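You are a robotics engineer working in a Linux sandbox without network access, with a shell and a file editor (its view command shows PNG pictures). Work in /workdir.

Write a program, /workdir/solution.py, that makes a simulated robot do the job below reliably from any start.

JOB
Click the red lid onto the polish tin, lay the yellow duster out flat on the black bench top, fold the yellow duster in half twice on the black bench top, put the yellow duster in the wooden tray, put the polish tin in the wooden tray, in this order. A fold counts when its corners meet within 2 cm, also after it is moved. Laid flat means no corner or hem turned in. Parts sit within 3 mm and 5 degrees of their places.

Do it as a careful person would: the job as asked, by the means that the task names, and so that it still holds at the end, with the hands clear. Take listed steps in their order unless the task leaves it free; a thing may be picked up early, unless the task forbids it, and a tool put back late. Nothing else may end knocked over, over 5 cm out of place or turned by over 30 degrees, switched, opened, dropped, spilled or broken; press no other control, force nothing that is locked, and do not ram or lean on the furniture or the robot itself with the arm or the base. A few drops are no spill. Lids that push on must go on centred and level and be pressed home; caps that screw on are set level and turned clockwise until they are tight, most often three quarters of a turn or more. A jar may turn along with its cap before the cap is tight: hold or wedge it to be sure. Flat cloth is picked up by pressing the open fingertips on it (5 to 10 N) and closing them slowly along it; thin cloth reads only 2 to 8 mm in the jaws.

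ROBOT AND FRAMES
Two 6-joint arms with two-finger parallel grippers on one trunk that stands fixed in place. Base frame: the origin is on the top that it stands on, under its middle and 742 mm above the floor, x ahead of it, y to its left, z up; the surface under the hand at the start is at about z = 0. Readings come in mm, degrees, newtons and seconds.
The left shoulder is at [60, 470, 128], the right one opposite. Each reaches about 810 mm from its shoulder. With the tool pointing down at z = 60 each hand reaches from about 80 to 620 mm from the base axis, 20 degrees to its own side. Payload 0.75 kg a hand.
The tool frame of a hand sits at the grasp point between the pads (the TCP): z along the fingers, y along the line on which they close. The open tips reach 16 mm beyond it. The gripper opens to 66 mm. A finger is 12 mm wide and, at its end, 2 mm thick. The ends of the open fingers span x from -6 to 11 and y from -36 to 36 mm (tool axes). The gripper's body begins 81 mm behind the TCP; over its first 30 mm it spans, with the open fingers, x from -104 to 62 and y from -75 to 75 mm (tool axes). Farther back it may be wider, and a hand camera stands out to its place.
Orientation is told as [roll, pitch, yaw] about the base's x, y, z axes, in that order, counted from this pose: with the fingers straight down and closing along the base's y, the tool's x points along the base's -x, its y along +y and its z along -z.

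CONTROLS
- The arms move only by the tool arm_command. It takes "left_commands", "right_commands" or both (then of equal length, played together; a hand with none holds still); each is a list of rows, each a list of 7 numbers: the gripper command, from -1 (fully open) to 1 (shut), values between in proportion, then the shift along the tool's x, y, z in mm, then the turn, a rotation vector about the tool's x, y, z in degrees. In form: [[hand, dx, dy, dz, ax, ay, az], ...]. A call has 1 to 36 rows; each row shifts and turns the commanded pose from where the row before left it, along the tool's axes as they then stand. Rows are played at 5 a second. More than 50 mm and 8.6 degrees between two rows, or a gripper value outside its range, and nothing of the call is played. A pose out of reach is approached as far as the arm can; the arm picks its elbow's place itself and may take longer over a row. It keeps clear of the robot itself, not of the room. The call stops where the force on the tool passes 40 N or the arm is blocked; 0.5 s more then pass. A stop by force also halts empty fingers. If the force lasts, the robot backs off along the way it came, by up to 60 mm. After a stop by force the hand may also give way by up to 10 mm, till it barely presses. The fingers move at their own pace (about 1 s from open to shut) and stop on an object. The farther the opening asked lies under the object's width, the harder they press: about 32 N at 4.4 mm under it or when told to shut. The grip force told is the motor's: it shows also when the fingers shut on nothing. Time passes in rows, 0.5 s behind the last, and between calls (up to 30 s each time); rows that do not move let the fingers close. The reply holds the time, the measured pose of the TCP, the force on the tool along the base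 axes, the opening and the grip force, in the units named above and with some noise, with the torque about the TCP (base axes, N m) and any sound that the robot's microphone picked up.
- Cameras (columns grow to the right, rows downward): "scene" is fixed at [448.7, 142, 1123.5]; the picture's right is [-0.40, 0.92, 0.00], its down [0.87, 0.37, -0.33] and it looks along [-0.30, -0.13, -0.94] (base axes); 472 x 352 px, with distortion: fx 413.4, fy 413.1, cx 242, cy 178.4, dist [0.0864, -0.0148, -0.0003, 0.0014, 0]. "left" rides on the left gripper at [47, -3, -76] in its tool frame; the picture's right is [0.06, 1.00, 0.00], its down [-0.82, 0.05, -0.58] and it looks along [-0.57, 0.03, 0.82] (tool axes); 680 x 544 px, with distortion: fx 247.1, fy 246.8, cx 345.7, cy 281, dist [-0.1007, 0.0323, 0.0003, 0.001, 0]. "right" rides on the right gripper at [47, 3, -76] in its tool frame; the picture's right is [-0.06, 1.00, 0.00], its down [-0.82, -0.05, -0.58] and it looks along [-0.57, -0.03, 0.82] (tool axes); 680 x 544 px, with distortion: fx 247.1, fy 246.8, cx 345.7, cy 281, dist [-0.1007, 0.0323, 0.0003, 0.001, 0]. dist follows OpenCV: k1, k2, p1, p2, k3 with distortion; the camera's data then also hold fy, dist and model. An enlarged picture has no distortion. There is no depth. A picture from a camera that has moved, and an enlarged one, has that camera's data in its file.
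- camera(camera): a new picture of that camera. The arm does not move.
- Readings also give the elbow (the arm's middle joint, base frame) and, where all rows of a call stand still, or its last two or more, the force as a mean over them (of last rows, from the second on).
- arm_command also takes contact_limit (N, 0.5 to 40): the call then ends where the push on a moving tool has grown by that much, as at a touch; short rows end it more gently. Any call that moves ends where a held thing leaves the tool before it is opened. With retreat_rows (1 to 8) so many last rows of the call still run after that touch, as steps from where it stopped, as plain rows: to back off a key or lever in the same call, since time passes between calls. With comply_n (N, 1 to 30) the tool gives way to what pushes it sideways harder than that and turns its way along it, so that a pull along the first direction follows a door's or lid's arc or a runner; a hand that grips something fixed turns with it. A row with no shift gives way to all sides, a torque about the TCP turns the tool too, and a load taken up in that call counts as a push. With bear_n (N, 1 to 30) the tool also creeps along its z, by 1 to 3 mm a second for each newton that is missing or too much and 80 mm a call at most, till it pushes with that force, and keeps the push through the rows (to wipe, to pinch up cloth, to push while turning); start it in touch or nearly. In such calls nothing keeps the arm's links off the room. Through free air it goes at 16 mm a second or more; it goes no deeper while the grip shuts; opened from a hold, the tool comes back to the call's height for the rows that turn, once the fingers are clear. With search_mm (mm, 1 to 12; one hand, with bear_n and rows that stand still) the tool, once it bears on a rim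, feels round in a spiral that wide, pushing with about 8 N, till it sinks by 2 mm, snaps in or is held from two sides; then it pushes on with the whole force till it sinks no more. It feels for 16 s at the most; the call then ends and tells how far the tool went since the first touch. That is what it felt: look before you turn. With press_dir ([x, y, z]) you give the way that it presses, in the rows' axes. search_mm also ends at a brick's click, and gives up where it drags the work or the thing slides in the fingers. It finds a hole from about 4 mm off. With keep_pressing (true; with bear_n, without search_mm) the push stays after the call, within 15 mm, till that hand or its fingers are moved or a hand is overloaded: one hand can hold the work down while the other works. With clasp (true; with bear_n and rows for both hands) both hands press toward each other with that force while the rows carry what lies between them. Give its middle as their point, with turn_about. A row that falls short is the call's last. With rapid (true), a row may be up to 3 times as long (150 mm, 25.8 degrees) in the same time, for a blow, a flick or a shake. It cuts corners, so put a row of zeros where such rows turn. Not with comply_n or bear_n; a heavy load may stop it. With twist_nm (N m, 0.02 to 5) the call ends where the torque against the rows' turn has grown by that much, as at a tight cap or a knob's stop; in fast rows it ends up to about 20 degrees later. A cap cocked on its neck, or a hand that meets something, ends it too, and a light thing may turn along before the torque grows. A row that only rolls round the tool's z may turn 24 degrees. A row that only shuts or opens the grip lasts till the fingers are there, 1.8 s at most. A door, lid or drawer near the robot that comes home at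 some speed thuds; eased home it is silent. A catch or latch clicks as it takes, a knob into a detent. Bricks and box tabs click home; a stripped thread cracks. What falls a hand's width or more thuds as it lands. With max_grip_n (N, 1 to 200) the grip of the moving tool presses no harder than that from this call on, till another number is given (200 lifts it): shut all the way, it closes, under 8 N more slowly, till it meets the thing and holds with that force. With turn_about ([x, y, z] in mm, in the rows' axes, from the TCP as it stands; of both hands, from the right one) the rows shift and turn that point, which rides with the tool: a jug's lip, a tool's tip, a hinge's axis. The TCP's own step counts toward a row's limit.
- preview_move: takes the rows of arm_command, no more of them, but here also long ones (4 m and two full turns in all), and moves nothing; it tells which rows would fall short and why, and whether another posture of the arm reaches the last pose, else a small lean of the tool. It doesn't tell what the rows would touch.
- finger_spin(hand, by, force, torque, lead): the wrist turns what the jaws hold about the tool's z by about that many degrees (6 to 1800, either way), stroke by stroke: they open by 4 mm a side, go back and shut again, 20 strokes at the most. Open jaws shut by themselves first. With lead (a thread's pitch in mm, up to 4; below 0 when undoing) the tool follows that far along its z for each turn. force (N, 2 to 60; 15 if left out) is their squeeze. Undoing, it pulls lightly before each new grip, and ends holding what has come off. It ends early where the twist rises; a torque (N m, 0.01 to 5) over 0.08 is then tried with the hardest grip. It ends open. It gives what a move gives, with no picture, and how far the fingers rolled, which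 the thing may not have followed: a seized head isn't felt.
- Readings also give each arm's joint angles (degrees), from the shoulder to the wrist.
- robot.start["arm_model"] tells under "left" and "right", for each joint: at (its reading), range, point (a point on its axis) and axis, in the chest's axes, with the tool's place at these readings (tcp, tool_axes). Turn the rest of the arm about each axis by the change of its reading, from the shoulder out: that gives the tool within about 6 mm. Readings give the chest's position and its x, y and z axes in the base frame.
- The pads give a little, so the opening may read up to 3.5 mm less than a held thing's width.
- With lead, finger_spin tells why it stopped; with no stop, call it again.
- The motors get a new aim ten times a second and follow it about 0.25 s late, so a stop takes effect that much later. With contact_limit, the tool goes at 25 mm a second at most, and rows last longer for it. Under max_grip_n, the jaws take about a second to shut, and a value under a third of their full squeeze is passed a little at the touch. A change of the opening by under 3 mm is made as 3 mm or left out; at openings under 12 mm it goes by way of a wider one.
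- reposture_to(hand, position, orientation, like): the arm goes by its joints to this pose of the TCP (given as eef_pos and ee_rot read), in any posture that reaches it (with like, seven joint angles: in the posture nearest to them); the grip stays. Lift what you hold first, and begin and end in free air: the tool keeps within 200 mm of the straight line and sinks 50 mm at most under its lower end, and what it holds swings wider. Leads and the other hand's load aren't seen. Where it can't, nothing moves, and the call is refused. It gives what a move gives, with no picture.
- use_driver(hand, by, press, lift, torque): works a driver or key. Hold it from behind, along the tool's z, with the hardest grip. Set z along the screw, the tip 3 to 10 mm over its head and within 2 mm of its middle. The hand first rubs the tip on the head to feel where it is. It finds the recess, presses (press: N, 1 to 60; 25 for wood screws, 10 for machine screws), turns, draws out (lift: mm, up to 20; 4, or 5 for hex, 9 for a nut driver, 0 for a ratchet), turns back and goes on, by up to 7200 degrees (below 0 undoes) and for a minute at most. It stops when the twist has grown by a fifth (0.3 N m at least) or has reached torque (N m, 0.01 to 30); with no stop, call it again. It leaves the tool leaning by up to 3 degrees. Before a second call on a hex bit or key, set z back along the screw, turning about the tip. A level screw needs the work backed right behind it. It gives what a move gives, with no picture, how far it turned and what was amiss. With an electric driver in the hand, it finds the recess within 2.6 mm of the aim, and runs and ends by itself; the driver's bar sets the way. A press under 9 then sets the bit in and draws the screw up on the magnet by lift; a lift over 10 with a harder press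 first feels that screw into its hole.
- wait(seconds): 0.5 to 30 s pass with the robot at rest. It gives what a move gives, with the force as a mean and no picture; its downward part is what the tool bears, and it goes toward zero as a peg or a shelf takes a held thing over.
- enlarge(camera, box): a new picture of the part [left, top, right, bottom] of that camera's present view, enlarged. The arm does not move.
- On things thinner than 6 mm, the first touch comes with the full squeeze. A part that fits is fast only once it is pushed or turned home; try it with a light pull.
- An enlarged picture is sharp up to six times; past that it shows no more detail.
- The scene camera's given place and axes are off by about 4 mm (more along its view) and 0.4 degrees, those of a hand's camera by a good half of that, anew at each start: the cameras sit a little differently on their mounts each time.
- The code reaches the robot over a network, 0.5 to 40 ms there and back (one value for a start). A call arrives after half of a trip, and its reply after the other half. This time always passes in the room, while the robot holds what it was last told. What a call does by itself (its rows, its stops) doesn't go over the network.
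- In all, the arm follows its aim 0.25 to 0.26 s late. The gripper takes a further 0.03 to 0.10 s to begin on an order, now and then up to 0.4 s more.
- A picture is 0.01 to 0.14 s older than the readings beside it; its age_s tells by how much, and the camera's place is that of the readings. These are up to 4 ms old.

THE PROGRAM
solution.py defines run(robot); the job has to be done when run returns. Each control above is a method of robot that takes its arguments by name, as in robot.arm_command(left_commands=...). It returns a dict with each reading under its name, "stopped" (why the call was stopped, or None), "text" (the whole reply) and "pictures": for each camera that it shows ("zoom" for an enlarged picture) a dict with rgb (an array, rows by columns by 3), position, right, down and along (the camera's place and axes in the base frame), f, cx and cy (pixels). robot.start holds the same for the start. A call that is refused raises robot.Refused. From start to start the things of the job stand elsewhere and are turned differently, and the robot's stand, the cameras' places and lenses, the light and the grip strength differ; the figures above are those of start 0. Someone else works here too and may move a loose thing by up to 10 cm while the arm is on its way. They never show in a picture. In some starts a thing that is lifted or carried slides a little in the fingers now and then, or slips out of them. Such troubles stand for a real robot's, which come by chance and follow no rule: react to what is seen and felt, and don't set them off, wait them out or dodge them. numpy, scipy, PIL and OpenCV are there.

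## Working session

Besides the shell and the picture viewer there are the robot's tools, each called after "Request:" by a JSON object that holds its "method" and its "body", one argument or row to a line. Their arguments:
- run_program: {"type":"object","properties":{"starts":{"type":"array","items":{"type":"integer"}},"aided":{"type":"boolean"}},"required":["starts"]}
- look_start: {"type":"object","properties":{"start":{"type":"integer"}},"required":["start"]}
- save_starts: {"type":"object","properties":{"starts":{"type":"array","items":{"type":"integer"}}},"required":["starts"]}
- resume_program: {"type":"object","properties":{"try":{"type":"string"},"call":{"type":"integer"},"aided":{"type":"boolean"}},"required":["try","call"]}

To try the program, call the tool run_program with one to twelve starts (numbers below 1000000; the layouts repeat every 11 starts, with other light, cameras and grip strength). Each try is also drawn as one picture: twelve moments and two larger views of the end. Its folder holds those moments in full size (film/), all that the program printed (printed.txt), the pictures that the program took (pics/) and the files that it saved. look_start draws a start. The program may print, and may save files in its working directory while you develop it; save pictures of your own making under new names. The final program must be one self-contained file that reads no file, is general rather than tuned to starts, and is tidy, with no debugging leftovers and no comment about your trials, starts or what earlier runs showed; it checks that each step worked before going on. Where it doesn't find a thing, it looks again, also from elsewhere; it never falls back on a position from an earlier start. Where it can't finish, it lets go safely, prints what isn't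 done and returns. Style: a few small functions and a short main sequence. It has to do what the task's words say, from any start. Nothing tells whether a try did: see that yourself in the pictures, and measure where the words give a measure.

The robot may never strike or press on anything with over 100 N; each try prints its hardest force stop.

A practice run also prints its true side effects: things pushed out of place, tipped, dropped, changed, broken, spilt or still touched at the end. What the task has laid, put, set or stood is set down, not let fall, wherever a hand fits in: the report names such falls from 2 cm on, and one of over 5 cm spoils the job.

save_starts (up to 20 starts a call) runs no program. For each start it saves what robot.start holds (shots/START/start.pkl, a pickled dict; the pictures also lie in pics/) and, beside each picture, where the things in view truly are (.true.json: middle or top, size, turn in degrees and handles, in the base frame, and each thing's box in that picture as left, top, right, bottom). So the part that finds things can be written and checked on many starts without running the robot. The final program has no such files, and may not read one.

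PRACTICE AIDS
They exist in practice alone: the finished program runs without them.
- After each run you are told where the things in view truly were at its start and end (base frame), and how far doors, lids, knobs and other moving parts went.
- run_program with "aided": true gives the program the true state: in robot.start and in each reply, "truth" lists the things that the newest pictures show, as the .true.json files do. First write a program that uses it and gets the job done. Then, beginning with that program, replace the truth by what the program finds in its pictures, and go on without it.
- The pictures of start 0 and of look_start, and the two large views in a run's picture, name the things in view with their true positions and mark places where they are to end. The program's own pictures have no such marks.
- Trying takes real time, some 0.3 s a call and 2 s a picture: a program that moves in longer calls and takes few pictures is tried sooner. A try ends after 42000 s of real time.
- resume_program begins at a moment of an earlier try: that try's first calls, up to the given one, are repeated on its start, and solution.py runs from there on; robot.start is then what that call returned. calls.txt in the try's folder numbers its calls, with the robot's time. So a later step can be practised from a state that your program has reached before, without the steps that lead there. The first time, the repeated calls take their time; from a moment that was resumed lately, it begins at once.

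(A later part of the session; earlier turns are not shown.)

```bash
cd /workdir; cat src/i_flatten.py src/j_fold.py src/k_tray.py src/l_main.py
```

```text
# ---------------------------------------------------------------- laying the duster out

def fetch(rig, points, height):
    """Grab the heap where it is nearest to the free bench and draw it out there. Where the hand has left it."""
    hand, s = rig.near, side(rig.near)
    inner = min(20, 0.2 * np.sqrt(area(points)))
    spots = [spot for spot in Map(points.mean(0), 200, 5).places.reshape(-1, 3) if depth(points, spot) > inner]
    spot = min(spots, key=lambda spot: abs(spot[0] - 230) + 0.3 * abs(spot[1] - 200 * s) + 5 * max(0, 150 - norm(spot + 25 * X)))
    yaw, toward = (0, -140 * s) if spot[0] < 30 else (outward(hand, spot),) * 2
    pose = first(pose for lean in range(24, 60, 4) for pose in [tipped(at(spot, height), aim(yaw, lean, toward))] if reachable(hand, *pose))
    if pose is None:
        raise Trouble("the duster is out of reach")
    porch = vec(np.clip(spot[0], 80, 400), 230 * s, 220), aim(bearing(-pose[1][:, 0]))
    rig.swing({hand: porch})
    rig.move({hand: [backed(pose, 130)]})
    if undisturbed(rig):
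        rig.move({hand: [pose]}, pace=25)
        rig.grip([hand], 0)
    rig.move({hand: [backed(pose, 130), raised(porch, 110)]}, pace=35)
    if rig.opening[hand] == 0 and holds_cloth(rig, hand):
        trail(rig, hand, vec(240, 400 * s, 380), vec(240, 10 * s, 0))
    return vec(240, 10 * s, 0)


def draw_out(rig, points, held, pinch):
    """Hang the duster from a corner, or else from the tip farthest from where it was last held. Where the hand has left it."""
    hand, s = rig.near, side(rig.near)
    found, likeness = kinks(points)
    worth = norm(points[found] - held) * (0.3 + likeness) * (bends(points, 16)[found] > 0)
    poses = (reaching(hand, spot, yaw, (yaw, yaw + 180), range(0, 48, 2))
             for tip in points[found[np.argsort(-worth)]]
             for closing in bearing(points[norm(points - tip) < 45].mean(0) - tip) + vec(0, 45, -45)
             for spot in [pinch_spot(points, tip, closing, pinch.opening, 2)] if spot is not None
             for yaw in yaws_for(hand, spot, closing)[:1])
    pose = first(poses)
    if pose is None:
        return fetch(rig, points, 6)
    hover(rig, {hand: pose}, pinch.opening)
    if not pinch_up(rig, {hand: pose}, pinch):
        let_go(rig, [hand])
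        return held
    trail(rig, hand, vec(135, -10 * s, 425), vec(360, 410 * s, 0))
    return vec(360, 410 * s, 0)


def sheet_drape(rig, edge, way, overhang):
    """How the duster is lifted by an edge and laid down along a way.

    Backward its tail is drawn up over the bench's front. Forward the held corners may be let go beyond it, where they hang out.
    """
    outside = unit(np.cross(edge.b - edge.a, Z))
    head, drag = (BACK, 70) if way[0] < 0 else (BACK + SIDE + overhang, 24 + overhang)
    touch = vec(head, (LANE + edge.length / 2) * side(rig.near), 0) - (SIDE + drag) * way
    return Drape((edge.a + edge.b) / 2, outside, wrap(bearing(way) - bearing(outside)), touch, SIDE, drag)


def choices(rig, points, laid, repeats):
    """Each edge with each way of laying it down and their worth, the best first.

    A short edge that was held last is seldom a hem, and a turned-in hem stays in as long as it runs along the way.
    Only a duster that is nearly open keeps enough weight on the bench to hang over its front.
    """
    found, nearly = [], cover(points) > 0.78
    for edge in edges(points):
        for way, weight in ((-X, 0.6 if nearly else 1.0), (X, 1.0)):
            drape = sheet_drape(rig, edge, way, OVERHANG * nearly)
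            weight *= np.interp(edge.length, (270, 300), (0.35, 0.8)) if drape.facing @ laid > 0.85 else 1
            weight *= 0.75 ** repeats if abs(drape.twist) < 45 else 1
            found += [(edge.worth * weight, edge, drape)] * int(abs(drape.twist) < 125)
    return sorted(found, key=lambda choice: -choice[0])


def plan_sheet(rig, points, edge, drape, opening, margin):
    """The poses of both hands, which close along the corners' diagonals where they can; None if that is out of reach."""
    ends = sorted((edge.a, edge.b), key=lambda end: side(rig.near) * (turn(drape.twist * Z) @ end)[1])
    plan = {}
    for hand, end in zip((rig.far, rig.near), ends):
        plan[hand] = first(plan_hand(hand, drape, spot, closing, yaw, opening, 1 + (edge.length - norm(edge.b - edge.a)) / 2)
                           for slant in (45, 65, 90, -45, 0)
                           for closing in [bearing(drape.facing) + slant * np.sign(np.cross(drape.facing, end - drape.middle)[2])]
                           for spot in [pinch_spot(points, end, closing, opening, margin)] if spot is not None
                           for yaw in yaws_for(hand, spot, closing))
        if plan[hand] is None:
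            return None
    return plan, drape


def lift_and_lay(rig, plan, pinch):
    """Pinch the cloth with both hands and lay it down as planned. True if both held."""
    poses = {hand: plan[hand][0] for hand in HANDS}
    hover(rig, poses, pinch.opening, 1.5)
    if undisturbed(rig) and pinch_up(rig, poses, pinch):
        lay_down(rig, plan)
        return True
    let_go(rig, HANDS)
    return False


def pull(hand, points, tip, way, fence):
    """The pose in which the shut fingers press just inside a tip of the outline, and the way; None if they cannot draw it so."""
    spot = tip + 10 * unit(points[norm(points - tip) < 16].mean(0) - tip)
    poses = (touching(spot, aim(yaw, lean)) for lean in sorted(range(-48, 49, 6), key=abs) for yaw in outward(hand, spot) + vec(0, 45, -45, 90, -90))
    return first(((point, rot), way) for point, rot in poses
                 if spot[0] < FRONT and all(has_room(p, rot, fence) and reachable(hand, p, rot) for p in (point, point + way, point - 60 * rot[:, 2])))


def corner_pulls(rig, points):
    """For each hand, the pull on its corner that lies farthest short of its place; none unless all four tips show."""
    square, bend, found = whole_square(points), bends(points, 12), {}
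    for hand, pair in by_hand(rig, square).items():
        short = 7
        for corner in pair:
            out = unit(corner - square.mean(0))
            k = (points @ out - 100 * (np.abs((points - corner) @ np.cross(out, Z)) > 16)).argmax()
            way = corner - points[k]
            if bend[k] < 45 or norm(way) > 55:
                return {}
            option = pull(hand, points, points[k], way + 8 * out, (square.mean(0), side(hand) * Y))
            if option and way @ out > short:
                short, found[hand] = way @ out, option
    return found


def tail_pulls(rig, points):
    """The pulls on the rear corners that bring the duster back from over the bench's front, and square to it."""
    tips = {hand: points[(points @ (side(hand) * Y - X)).argmax()] for hand in HANDS}
    span, middle = tips["left"] - tips["right"], sum(tips.values()) / 2
    if span[1] < 170 or abs(span[0]) > 0.45 * span[1]:
        tips = {rig.near: points[points[:, 0].argmin()]}
    spread = 3 + (norm(span) - span[1]) / 2 if len(tips) == 2 else 0
    found = {hand: pull(hand, points, tip, vec(BACK - 10 - tip[0], spread * side(hand), 0), (middle, side(hand) * Y) if spread else None)
             for hand, tip in tips.items()}
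    return found if all(found.values()) and max(tip[0] for tip in tips.values()) > BACK + 6 else {}


def tug(rig, pulls):
    """Press the shut fingers on tips of the duster and draw these along the bench."""
    hover(rig, {hand: pose for hand, (pose, _) in pulls.items()}, 0.0, 1.5)
    if undisturbed(rig):
        rig.move({hand: [raised(pose, 2)] for hand, (pose, _) in pulls.items()}, pace=8)
        shares = np.r_[0, 0, 0, np.linspace(0, 1, 4 + int(max(norm(way) for _, way in pulls.values()) / 12))]
        rig.nudge({hand: [(point + share * way, rot) for share in shares] for hand, ((point, rot), way) in pulls.items()}, **pressing(rig, pulls, 4))
    rig.lift(pulls, 60)


def bring_over(rig, points):
    """Pinch the duster where it lies on the tray's side, and draw it out on the free bench."""
    hand, s = rig.far, side(rig.near)
    spots = Map(points.mean(0), 80, 8).places.reshape(-1, 3)
    spot = max(spots, key=lambda spot: depth(points, spot))
    pose = reaching(hand, at(spot, FLOOR), outward(hand, spot))
    if pose is None:
        raise Trouble("the duster is out of reach")
    hover(rig, {hand: raised(pose, 30)}, 56, 6)
    if undisturbed(rig) and pinch_up(rig, {hand: pose}, Pinch(56, 12)):
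        trail(rig, hand, vec(260, -30 * s, 340), vec(260, 170 * s, 0))
    else:
        let_go(rig, [hand])


def slides(rig, points, done):
    """The pulls along the bench that the duster needs before it is judged, given how many it has had since it was lifted."""
    pulls = tail_pulls(rig, points) if done < 2 and points[:, 0].max() > FRONT + 7 else {}
    return pulls or (corner_pulls(rig, points) if done < 4 and cover(points) > 0.9 else {})


def lay_out(rig):
    """Hang the duster from ever better tips and edges till it lies flat. Its outline."""
    held, laid, drawn, misses, repeats, slid = np.zeros(3), np.zeros(3), False, 0, 0, 0
    for number in range(80):
        points = survey(rig)
        pulls = slides(rig, points, slid) if number else {}
        slid = (slid + 1) * bool(pulls)
        if pulls:
            tug(rig, pulls)
            continue
        if number and is_flat(points):
            return points
        if points[:, 1].mean() * side(rig.far) > 60:
            bring_over(rig, points)
            continue
        if not 60 < points[:, 0].mean() < 400:
            held, laid, drawn = fetch(rig, survey(rig, 20), 11 - 3 * (number % 3)), np.zeros(3), False
            continue
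        pinch = Pinch(48 + 3 * (misses % 4), 11 + 2 * (misses % 3))
        least = 0.03 if drawn or cover(points) > 0.6 else 0.3
        found = first(plan_sheet(rig, points, edge, drape, pinch.opening, 5 + 2 * (misses % 4))
                      for worth, edge, drape in choices(rig, points, laid, repeats)[misses // 3:][:8] if worth > least)
        if found is None:
            before, held = held, draw_out(rig, points, held, pinch)
            laid, drawn, misses, repeats = np.zeros(3), held is not before, (misses + 1) * (held is before), 0
        elif lift_and_lay(rig, found[0], pinch):
            laid = turn(found[1].twist * Z) @ found[1].facing
            held, drawn, misses, repeats = found[1].touch + SIDE * laid, False, 0, (repeats + 1) * (abs(found[1].twist) < 45)
        else:
            misses += 1
    raise Trouble("the duster does not come to lie flat")


# ---------------------------------------------------------------- folding the duster

def fold(rig, ends, insets, way, crease, drag, pinch, lean=0, stretch=0, tilt=0):
    """Pinch the cloth's middle line near both ends, lift it so that the halves hang together, and lay them along a way.

    The crease comes to lie at the given place, once the loose ends have been drawn straight over a length `drag`.
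    """
    line = unit(ends[rig.near] - ends[rig.far])
    ahead = np.cross(line, Z) * np.sign(np.cross(line, Z) @ (way + 0.5 * X))
    ends = {hand: end - 3 * ahead for hand, end in ends.items()}  # the lower half takes the longer way round the crease
    drape = Drape(sum(ends.values()) / 2, ahead, wrap(bearing(way) - bearing(ahead)), crease - (SIDE / 2 + drag) * way, SIDE / 2, drag, tilt)
    spots = {rig.far: ends[rig.far] + insets[0] * line, rig.near: ends[rig.near] - insets[1] * line}
    plan = {hand: first(plan_hand(hand, drape, spot, bearing(ahead), yaw, pinch.opening, stretch, lean)
                        for yaw in yaws_for(hand, spot, bearing(ahead))) for hand, spot in spots.items()}
    return all(plan.values()) and lift_and_lay(rig, plan, pinch)


def crossing(points, spot, line):
    """Where the outline is met on the way from a spot inside it along a line."""
    ahead, aside = (points - spot) @ line, (points - spot) @ np.cross(line, Z)
    return spot + np.median(ahead[(np.abs(aside) < 25) & (ahead > 0)]) * line


def fold_once(rig, points):
    """Fold the flat duster into a strip whose crease faces the tray."""
    s, pairs = side(rig.near), by_hand(rig, squared(points))
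    middle, line = sum(pairs.values()).mean(0) / 2, unit(pairs[rig.near].mean(0) - pairs[rig.far].mean(0))
    ends = {rig.near: crossing(points, middle, line), rig.far: crossing(points, middle, -line)}
    return fold(rig, ends, (9, 9), -s * Y, vec(BACK + SIDE / 2 + 4, 13 * s, 0), 50, Pinch(44, 10))


def fold_again(rig, points):
    """Fold the strip into a square whose new crease faces the robot. The middle line stands square on the strip's open edge."""
    s, (a, b) = side(rig.near), by_hand(rig, corners(points))[rig.near]
    line = unit(np.cross(a - b, Z)) * np.sign(np.cross(a - b, Z)[1] * s)
    middle = (a + b) / 2 - SIDE / 4 * line
    ends = {rig.near: crossing(points, middle, line), rig.far: crossing(points, middle, -line)}
    return fold(rig, ends, (10, 14), -X, vec(170, (13 + SIDE / 4) * s, 0), 165, Pinch(46, 21, 28), lean=30, stretch=-4, tilt=12)


def is_strip(points):
    return is_folded(points, SIDE, SIDE / 2)


def is_packet(points):
    return is_folded(points, SIDE / 2, SIDE / 2)


def fold_twice(rig, points):
    """Make both folds, trying again where a pinch has left the duster as it was. Its outline, or None if a fold went wrong."""
    for step, before, after in ((fold_once, is_flat, is_strip), (fold_again, is_strip, is_packet)):
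        for _ in range(4):
            step(rig, points)
            points = survey(rig, 6)
            if not before(points):
                break
        if not after(points):
            return None
    return points


# ---------------------------------------------------------------- the tray

FLOOR, INNER = 6.0, vec(153, 113)  # the height of the tray's floor, and half its inner length and width
Tray = namedtuple("Tray", "middle length across")  # `length` points ahead, `across` away from where the duster is folded
# The way of the duster's closed corner from the rim on: along and across the tray from the duster's place, height, and the duster's slant.
COURSE = ((68, -114, 56, 25), (35, -45, 56, 25), (-7, 46, FLOOR + 30, 30), (-50, 60, FLOOR + 11, 42))


def locate_tray(rig):
    park(rig)
    middle, angle = search(rig, find_tray, "tray")
    length = heading(angle) * np.sign(heading(angle)[0])
    return Tray(middle, length, np.cross(length, Z) * side(rig.near))


def room_in(tray, points):
    """How far the outermost of the points lies inside the tray's walls."""
    return (INNER - np.abs((points - tray.middle) @ np.column_stack([tray.length, tray.across]))).min()


def corner_toward(points, way):
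    """The way from the middle of a square outline to that corner which lies most nearly along a given way."""
    quad = corners(points)
    return max(unit(quad - quad.mean(0)), key=lambda diagonal: diagonal @ way)


def slanted(tray, angle):
    """The way across the tray, turned so far toward its back."""
    return np.cos(np.radians(angle)) * tray.across - np.sin(np.radians(angle)) * tray.length


def steer(rig, hand, start, goal, twist):
    """Press the open fingers on the folded duster, and slide it to a goal while turning it by `twist`."""
    yaw, count = outward(hand, goal) - twist / 2, int(max(abs(twist) / 7, norm(goal - start) / 12)) + 2
    path = [tipped(start + share * (goal - start) + 4 * Z, aim(yaw + share * twist)) for share in np.r_[0, 0, 0, 0, np.linspace(0, 1, count)]]
    if not (reachable(hand, *path[0]) and reachable(hand, *path[-1])):
        raise Trouble("the folded duster is out of reach")
    hover(rig, {hand: raised(path[0], 8)}, WIDEST, 6)
    if undisturbed(rig):
        rig.move({hand: [path[0]]}, pace=8)
        rig.nudge({hand: path}, bear_n=5)
    rig.lift([hand], 60)


def tow(rig, points, out, tray, slot, bite):
    """Hold all four layers down with one fingertip, gather the closed corner against it and draw the duster over the rim."""
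    hand, reach, pinch = rig.far, points @ out, Pinch(bite + 16, 9)
    tip = points[reach > reach.max() - 25].mean(0)
    held = tip + (reach.max() - bite - tip @ out) * out
    stops = [(held + pinch.opening / 2 * out + 3 * Z, out), (held + 25 * out + 48 * Z, out)]
    stops += [(at(slot + along * tray.length + across * tray.across, z), slanted(tray, angle)) for along, across, z, angle in COURSE]
    stops += [(stops[-1][0] + 14 * stops[-1][1] + z * Z, stops[-1][1]) for z in (3, 70)]
    poses = first(poses for yaw in yaws_for(hand, held, bearing(out))
                  for poses in [[reaching(hand, place, yaw + bearing(way) - bearing(out), (yaw, yaw + 180), range(0, 48, 2), None,
                                          6 * np.cross(Z, way) * (place is stops[0][0])) for place, way in stops]] if all(poses))
    if poses is None:
        raise Trouble("the tray is out of reach")
    hover(rig, {hand: raised(poses[0], 6)}, pinch.opening, 1.5)
    if undisturbed(rig) and pinch_up(rig, {hand: poses[0]}, pinch, corners(points).mean(0)) and rig.move({hand: poses[1:-2]}, pace=16):
        rig.move({hand: [(*pose, 38) for pose in poses[-2:]]}, pace=8)
    else:
        let_go(rig, [hand])


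def slide_into_tray(rig, points):
    """Bring the folded duster into one end of the tray. True if it lies there, still folded."""
    closed = side(rig.far) * Y - X
    for attempt in range(8):
        tray = locate_tray(rig)
        if room_in(tray, points) > -2:
            return True
        slot = tray.middle + 38 * np.sign(150.5 - tray.middle[0]) * tray.length
        berth = slot + 130 * tray.length - 266 * tray.across
        middle, closed = corners(points).mean(0), corner_toward(points, closed)
        twist = wrap(bearing(slanted(tray, 25)) - bearing(closed))
        if room_in(tray, middle) > 0:
            steer(rig, rig.far, at(middle, FLOOR), at(slot, FLOOR), 0)
        elif abs(twist) > 12 or norm(berth - middle) > 25 or (middle - berth) @ tray.across > 12:
            steer(rig, min(HANDS, key=lambda hand: max(norm(at(place, 0) - SHOULDER[hand]) for place in (middle, berth))), middle, berth, twist)
            closed = slanted(tray, 25)
        else:
            tow(rig, points, closed, tray, slot, 36 + attempt)
        points = survey(rig, 10)
        if not is_packet(points):
            break
    return False


def pack_tin(rig):
    """Stand the tin in the free end of the tray; the near hand first passes it to where the far one can reach it."""
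    for _ in range(8):
        tray, tin, points = locate_tray(rig), find_tin(rig), survey(rig, 10)
        if room_in(tray, tin) > 22:
            return
        if norm((tin - SHOULDER[rig.far])[:2]) < 565:
            places = [tray.middle + along * tray.length + across * tray.across for along in (-108, 108) for across in (-45, 0, 45)]
            move_tin(rig, rig.far, tin, at(min(places, key=lambda place: depth(points, place)), FLOOR), 44)
        else:
            move_tin(rig, rig.near, tin, vec(260, 25 * side(rig.near), 0), 12)
    raise Trouble("the tin is not in the tray")


# ---------------------------------------------------------------- the job

def pack_duster(rig):
    """Lay the duster out, fold it twice and put it in the tray, beginning anew wherever the folds are spoilt."""
    clear_bench(rig)
    for _ in range(8):
        packet = fold_twice(rig, lay_out(rig))
        if packet is not None and slide_into_tray(rig, packet):
            return
    raise Trouble("the folds do not come out well")


def give_up(rig):
    """Bring whatever is held down to the bench, and let go of it."""
    for hand in HANDS:
        point, rot = rig.pose(hand)
        if rig.opening[hand] == 0 and holds_cloth(rig, hand):
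            rig.move({hand: [(at(point, TIP + 3), rot)]}, pace=8, contact_limit=8)
            rig.grip([hand], WIDEST)


STEPS = (("the lid is not on the tin", close_tin),
         ("the duster is not folded and in the tray", pack_duster),
         ("the tin is not in the tray", pack_tin))


def run(robot):
    rig, left = Rig(robot), list(STEPS)
    try:
        get_ready(rig)
        while left:
            left[0][1](rig)
            left.pop(0)
    except (Trouble, robot.Refused) as trouble:
        print(f"Stopped, as {trouble}:", "; ".join(name for name, _ in left))
        give_up(rig)
    park(rig)
```

```bash
cd /workdir; cat dev/devlib.py dev/full.py dev/e23.py dev/seq.py dev/ed.py; cat dev/o17.py dev/o21.py dev/o22.py; nproc; free -g
```

```text
import pickle, time, os, json, glob
np.set_printoptions(precision=1, suppress=True, linewidth=200)
T0 = time.time(); N = [0]
def log(*a):
    with open('log.txt', 'a') as f: print(*a, file=f)
def start_no(): return int(os.getcwd().split('start')[-1].split('_')[0])
def run_no(): return int(os.getcwd().split('/')[-1][:3]) if 'runs' in os.getcwd() else 0
def now(rig): return f"t={rig.reading['time_s']:.0f}"
def truth(rig, name):
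    return ([x for x in rig.reading.get('truth', []) if x['name'] == name and ('centre' in x or 'bench' in name)] + [None])[0]
def true_corners(rig):
    d = truth(rig, 'yellow duster'); return None if d is None else np.array(d['own_corners'])
def dust(rig, tag=''):
    d = truth(rig, 'yellow duster')
    if d is None: return log('   duster', tag)
    C = np.array(d['own_corners']); D = norm(C[:, None] - C); pairs = min(max(D[0, 1], D[2, 3]), max(D[0, 3], D[1, 2]))
    log('   duster', tag, np.int32(C).tolist(), 'open', d['lies_open'], 'top', d['top_z'], f'pairs {pairs:.0f} all {D.max():.0f} xy {norm(C[:, None, :2] - C[:, :2]).max():.0f}')
def show(rig, tag, hands=HANDS):
    for h in hands:
        p, R = rig.pose(h)
        log(f"   {tag} {now(rig)} {h} tip={fingertips((p, R))} z={np.round(R[:,2],2).tolist()} F={rig.reading[h+'_ft_force']} w={rig.width(h)} q={rig.joints(h)} {rig.reading['stopped'] or ''}")
def keep(name, pic):
    pickle.dump(pic, open(f'k_{name}.pkl', 'wb')); cv2.imwrite(f'k_{name}.png', pic['rgb'][..., ::-1]); return pic
def hooked(name, owner=None):
    def wrapper(f):
        if owner: old = getattr(owner, name); setattr(owner, name, lambda *a, **k: f(old, *a, **k))
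        else: old = globals()[name]; globals()[name] = lambda *a, **k: f(old, *a, **k)
    return wrapper
def told(name):
    @hooked(name)
    def _(old, rig, *a, **k):
        log(f'> {name} {now(rig)}', *[x if not isinstance(x, np.ndarray) or x.size < 4 else '.' for x in a if not isinstance(x, dict)]); out = old(rig, *a, **k)
        if isinstance(out, (bool, np.bool_)): log(f'< {name} {out}')
        return out
@hooked('look_at', Rig)
def _(old, rig, *a): rig.last = old(rig, *a); return rig.last
@hooked('send', Rig)
def _(old, rig, rows, **k):
    ok = old(rig, rows, **k)
    if not ok: log('   STOP', now(rig), rig.reading['stopped'], {h: (fingertips(rig.pose(h)), rig.reading[h + '_ft_force']) for h in rows})
    return ok
@hooked('survey')
def _(old, rig, *a):
    points = old(rig, *a); N[0] += 1; keep(f'{N[0]:02d}lie', rig.last); q = corners(points)
    if 'truth' in rig.reading: rig.look('scene')
    dust(rig, f"LIE {N[0]} {now(rig)} cover={cover(points):.3f} sides={sides(q)} frame={sides(frame(points))[:2]}")
    pickle.dump((points, truth(rig, 'yellow duster'), rig.calibration.values), open(f't_{N[0]:02d}lie.pkl', 'wb')); return points
@hooked('pinch_up')
def _(old, rig, poses, pinch, *a):
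    out = old(rig, poses, pinch, *a)
    log(f'   pinch {now(rig)} {tuple(pinch)} {out}', *[f"{h} at {fingertips(p)[:2]} closing {bearing(p[1][:, 1]):.0f} lean {np.degrees(np.arccos(-p[1][2, 2])):.0f} w={rig.width(h)}" for h, p in poses.items()]); return out
@hooked('calibrate')
def _(old, rig):
    f = [x for x in sorted(glob.glob(f'/workdir/runs/*_start{start_no()}/cal.pkl')) if int(x.split('/')[3][:3]) >= 7]
    if f: rig.calibration = Calibration(pickle.load(open(f[-1], 'rb'))[1])
    else: old(rig); pickle.dump((None, rig.calibration.values), open('cal.pkl', 'wb'))
def begin(robot):
    rig = Rig(robot); rig.near, rig.far = HANDS if start_no() % 11 == 7 else HANDS[::-1]; calibrate(rig); return rig
CAP = 880
for name in 'put_lid_on press_lid move_tin fetch draw_out fold_once fold_again steer tow slide_into_tray tug bring_over'.split(): told(name)
@hooked('survey')
def _(old, rig, *a):
    if not a and rig.reading['time_s'] > CAP: raise Trouble('time is up')
    return old(rig, *a)
@hooked('plan_sheet')
def _(old, rig, points, edge, drape, *a):
    out = old(rig, points, edge, drape, *a)
    if out: log(f"> sheet {'-x' if drape.drag == 70 else '+x' if drape.drag < 50 else '*x'} twist {drape.twist:.0f} length {edge.length:.0f} worth {edge.worth:.2f}")
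    return out
@hooked('undisturbed')
def _(old, rig):
    out = old(rig)
    if not out: log('   DISTURBED', now(rig))
    return out
@hooked('locate_tray')
def _(old, rig):
    t = old(rig); log('   tray', t.middle, round(bearing(t.length)), (truth(rig, 'wooden tray') or {}).get('centre')); return t
@hooked('find_tin')
def _(old, rig):
    t = old(rig); log('   tin', now(rig), t, (truth(rig, 'polish tin lid') or {}).get('centre')); return t
@hooked('follow')
def _(old, rig, paths, pace, rest=0):
    old(rig, paths, pace, rest)
    if rest and norm(np.subtract(*[p[-1][0] for p in paths.values()])) < 400: keep(f'{N[0]:02d}hang', rig.look(rig.near)); dust(rig, f'hang w={[rig.width(h) for h in HANDS]}')
def straddle(rig, points, out, tray, slot, bite):
    hand, reach = rig.far, points @ out
    ideal = max(squared(points), key=lambda c: c @ out)
    spot = ideal - max(24, ideal @ out - reach.max() + 15) * out
    log('   straddle', ideal, ideal @ out - reach.max())
    stops = [(spot, out), (spot + 15 * out + 48 * Z, out)]
    stops += [(at(slot + along * tray.length + across * tray.across, z) + 12 * slanted(tray, angle), slanted(tray, angle)) for along, across, z, angle in COURSE]
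    poses = [reaching(hand, place, bearing(-way), (bearing(-way), bearing(way)), range(0, 48, 2)) for place, way in stops]
    if not all(poses): raise Trouble("the tray is out of reach")
    hover(rig, {hand: poses[0]}, WIDEST, 1.5)
    if undisturbed(rig) and pinch_up(rig, {hand: poses[0]}, Pinch(WIDEST, 6)):
        rig.move({hand: poses[1:]}, pace=16)
    let_go(rig, [hand], 36)
if start_no() % 3 == 0:
    tow = straddle; told('tow')
@hooked('move', Rig)
def _(old, rig, paths, pace=45.0, **k):
    out = old(rig, paths, pace, **k)
    if pace == 16 and len(paths) == 1: keep(f'{N[0]:02d}towed', rig.look(rig.far)); show(rig, 'towed', paths); dust(rig, 'towed')
    return out
@hooked('press_and_shut')
def _(old, rig, draws, pinch):
    old(rig, draws, pinch)
    if pinch.force in (6, 9, 21): show(rig, 'shut', draws); keep(f'{N[0]:02d}shut', rig.look(rig.far)); dust(rig, 'shut')
@hooked('tug')
def _(old, rig, pulls):
    log('   pulls', {h: (fingertips(p)[:2], w[:2]) for h, (p, w) in pulls.items()}); old(rig, pulls)
import sys,glob,pickle,re
sys.path.insert(0,'dev'); from mont import mont
exec(''.join(open(f).read() for f in sorted(glob.glob('src/[a-h]_*.py'))))
def load(run,n,k):
    pic=pickle.load(open(f'runs/{run}_start{n}/k_{k:02d}lie.pkl','rb')); pts,T,cal=pickle.load(open(f'runs/{run}_start{n}/t_{k:02d}lie.pkl','rb')); return pic,pts,T
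def pinches(run,n,k):
    s=open(f'runs/{run}_start{n}/log.txt').read(); m=re.search(rf'LIE {k} .*?\n(.*?)(duster LIE|$)',s,re.S)
    return [(float(a),float(b),float(c),float(w)) for a,b,c,w in re.findall(r'at \[ *([-\d.]+) +([-\d.]+) *\] closing ([-\d]+) lean \d+ w=([\d.]+)',m.group(1))] if m else []
def top(pic,T=None,half=225,mid=(235,-170),step=2.2,label='',grips=(),s=1):
    C=None if T is None else np.array(T['own_corners'])
    M=Map((mid[0],mid[1]*s),half,step); im=M.draw(pic,pic['rgb'],z=3)[0][...,::-1].copy()
    if C is not None:
        for c in C:
            p=on_level(pic,project(pic,c),3)[0]; cv2.circle(im,tuple(np.int32(M.cell(p))),int(8/step)+1,(0,255,0) if c[2]<6 else (255,0,0),1)
    for x,y,c,w in grips: cv2.line(im,*[tuple(np.int32(M.cell(vec(x,y,0)+d*heading(c)))) for d in (-20,20)],(0,0,255) if w>0.6 else (255,0,255),2)
    im=im.transpose(1,0,2)[::-1,::-1].copy()   # x up, y left
    cv2.putText(im,label,(3,14),0,0.45,(255,255,255),1); return im
if __name__=='__main__':
    run=sys.argv[1]; ims=[]; lo,hi=int(sys.argv[2]),int(sys.argv[3]); cols=min(hi-lo+1,10); w=min(2000//cols,450)
    for n in sys.argv[4:]:
        for k in range(lo,hi+1):
            try: pic,pts,T=load(run,n,k); ims.append(top(pic,T,step=450/w,label=f'{n}:{k} {cover(pts):.2f}',grips=pinches(run,n,k),s=-1 if int(n)%11==7 else 1))
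            except FileNotFoundError: ims.append(np.zeros((w,w,3),np.uint8))
    mont(ims,'v/a.png',cols,w)
def sub(f,a,b):
    s=open(f).read(); assert s.count(a)==1,(f,a,s.count(a)); open(f,'w').write(s.replace(a,b))
def cut(f,a,b,new):
    s=open(f).read(); i=s.index(a); j=s.index(b,i) if b else len(s); open(f,'w').write(s[:i]+new+s[j:])
import sys,re,glob
run=sys.argv[1]
for d in sorted(glob.glob(f'runs/{run}_start*'),key=lambda d:int(d.split('start')[1])):
    out=[]
    for l in open(d+'/log.txt'):
        if m:=re.search(r'LIE (\d+) t=(\d+) cover=([\d.]+).*?(pairs (\d+) all (\d+) xy (\d+))?$',l):
            c=float(m[3]); out.append(f'{m[1]}:{c*100:.0f}'+(f'({m[5]},{m[6]},{m[7]})' if out and any(k in ' '.join(out[-2:]) for k in ('FOLD','STEER','TOW')) else ''))
        elif m:=re.search(r'> sheet (..) twist (-?\d+)',l): out.append(m[1][0]+('' if abs(int(m[2]))<45 else 't'))
        elif m:=re.search(r'pinch t=\d+ \(.*?\) False',l): out.append('MISS')
        elif m:=re.search(r'^> (fetch|draw_out|fold_once|fold_again|steer|tow|tug|bring_over)',l): out.append({'fetch':'F','draw_out':'D','fold_once':'FOLD1','fold_again':'FOLD2','steer':'STEER','tow':'TOW','tug':'tug','bring_over':'OVER'}[m[1]])
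        elif 'DISTURBED' in l: out.append('DIST')
        elif 'STOP' in l and 'row 3 (' not in l: out.append('[blk]' if 'blocked' in l else '[left]' if 'left the' in l else '[force]')
    print(d.split('start')[1],'|',' '.join(out),'\n')
import sys,re,glob,json,numpy as np
np.set_printoptions(precision=0,suppress=True,linewidth=200)
run=sys.argv[1]
def C(l): return np.array(json.loads(re.search(r'(\[\[.*?\]\]) open',l)[1]),float)
rows1=[];rows2=[]
for d in sorted(glob.glob(f'runs/{run}_start*'),key=lambda d:int(d.split('start')[1])):
    n=int(d.split('start')[1]); s=np.array([1,1 if n%11==7 else -1,1]); L=open(d+'/log.txt').read().splitlines(); last=None; stage=None
    for l in L:
        if l.startswith('> fold_once'):
            stage=1; c=last*s; rear=np.argsort(c[:,0])[:2]; front=np.argsort(c[:,0])[2:]
            tf,tn=rear[np.argsort(c[rear,1])]; bf,bn=front[np.argsort(c[front,1])]; flat=c
        elif l.startswith('> fold_again'): stage=2
        elif l.startswith('> steer'): stage=3
        elif l.startswith('> tow'): stage=4
        elif 'pinch t' in l: w=re.findall(r'w=([\d.]+)',l)[::(-1 if n%11==7 else 1)]
        elif 'duster hang' in l and '[[' in l: hang=C(l)*s
        elif 'duster LIE' in l and '[[' in l:
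            last=C(l); c=last*s; k=re.search(r'LIE (\d+)',l)[1]
            if stage==1: print(n,k,'F1 w',w,'| near pair: hang',hang[tn]-hang[bn],'end',c[tn]-c[bn],'| far pair: hang',hang[tf]-hang[bf],'end',c[tf]-c[bf],'| open edge y',c[[bn,tn,bf,tf],1]); rows1.append(np.r_[c[tn]-c[bn],c[tf]-c[bf],hang[tn]-hang[bn],hang[tf]-hang[bf]])
            if stage==2: m=c.mean(0); print(n,k,'    F2 w',w,'layers bottom-up',*[c[i]-m for i in (bf,tf,tn,bn)][::1],'hang z',hang[[bf,tf,tn,bn],2])
            if stage==4: m=c.mean(0); print(n,k,'    TOW w',w,'layers',*[c[i]-m for i in (bf,tf,tn,bn)])
            stage=None
r=np.array(rows1); print(r.mean(0),r.std(0))
import sys; sys.path.insert(0,'dev'); from seq import *
run,after,half,cols,w=sys.argv[1],sys.argv[2],float(sys.argv[3]),int(sys.argv[4]),int(sys.argv[5]); ims=[]
for d in sorted(glob.glob(f'runs/{run}_start*'),key=lambda d:int(d.split('start')[1])):
    n=int(d.split('start')[1])
    for k in re.findall(rf'> {after}.*?duster LIE (\d+)',open(d+'/log.txt').read(),re.S):
        pic,pts,T=load(run,n,int(k)); ims.append(top(pic,T,half=half,mid=(pts.max(0)+pts.min(0))[:2]/2,step=2*half/w,label=f'{n}:{k}'))
mont(ims,'v/a.png',cols,w)
2
               total        used        free      shared  buff/cache   available
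Mem:               3           0           3           0           0           3
Swap:              0           0           0
```

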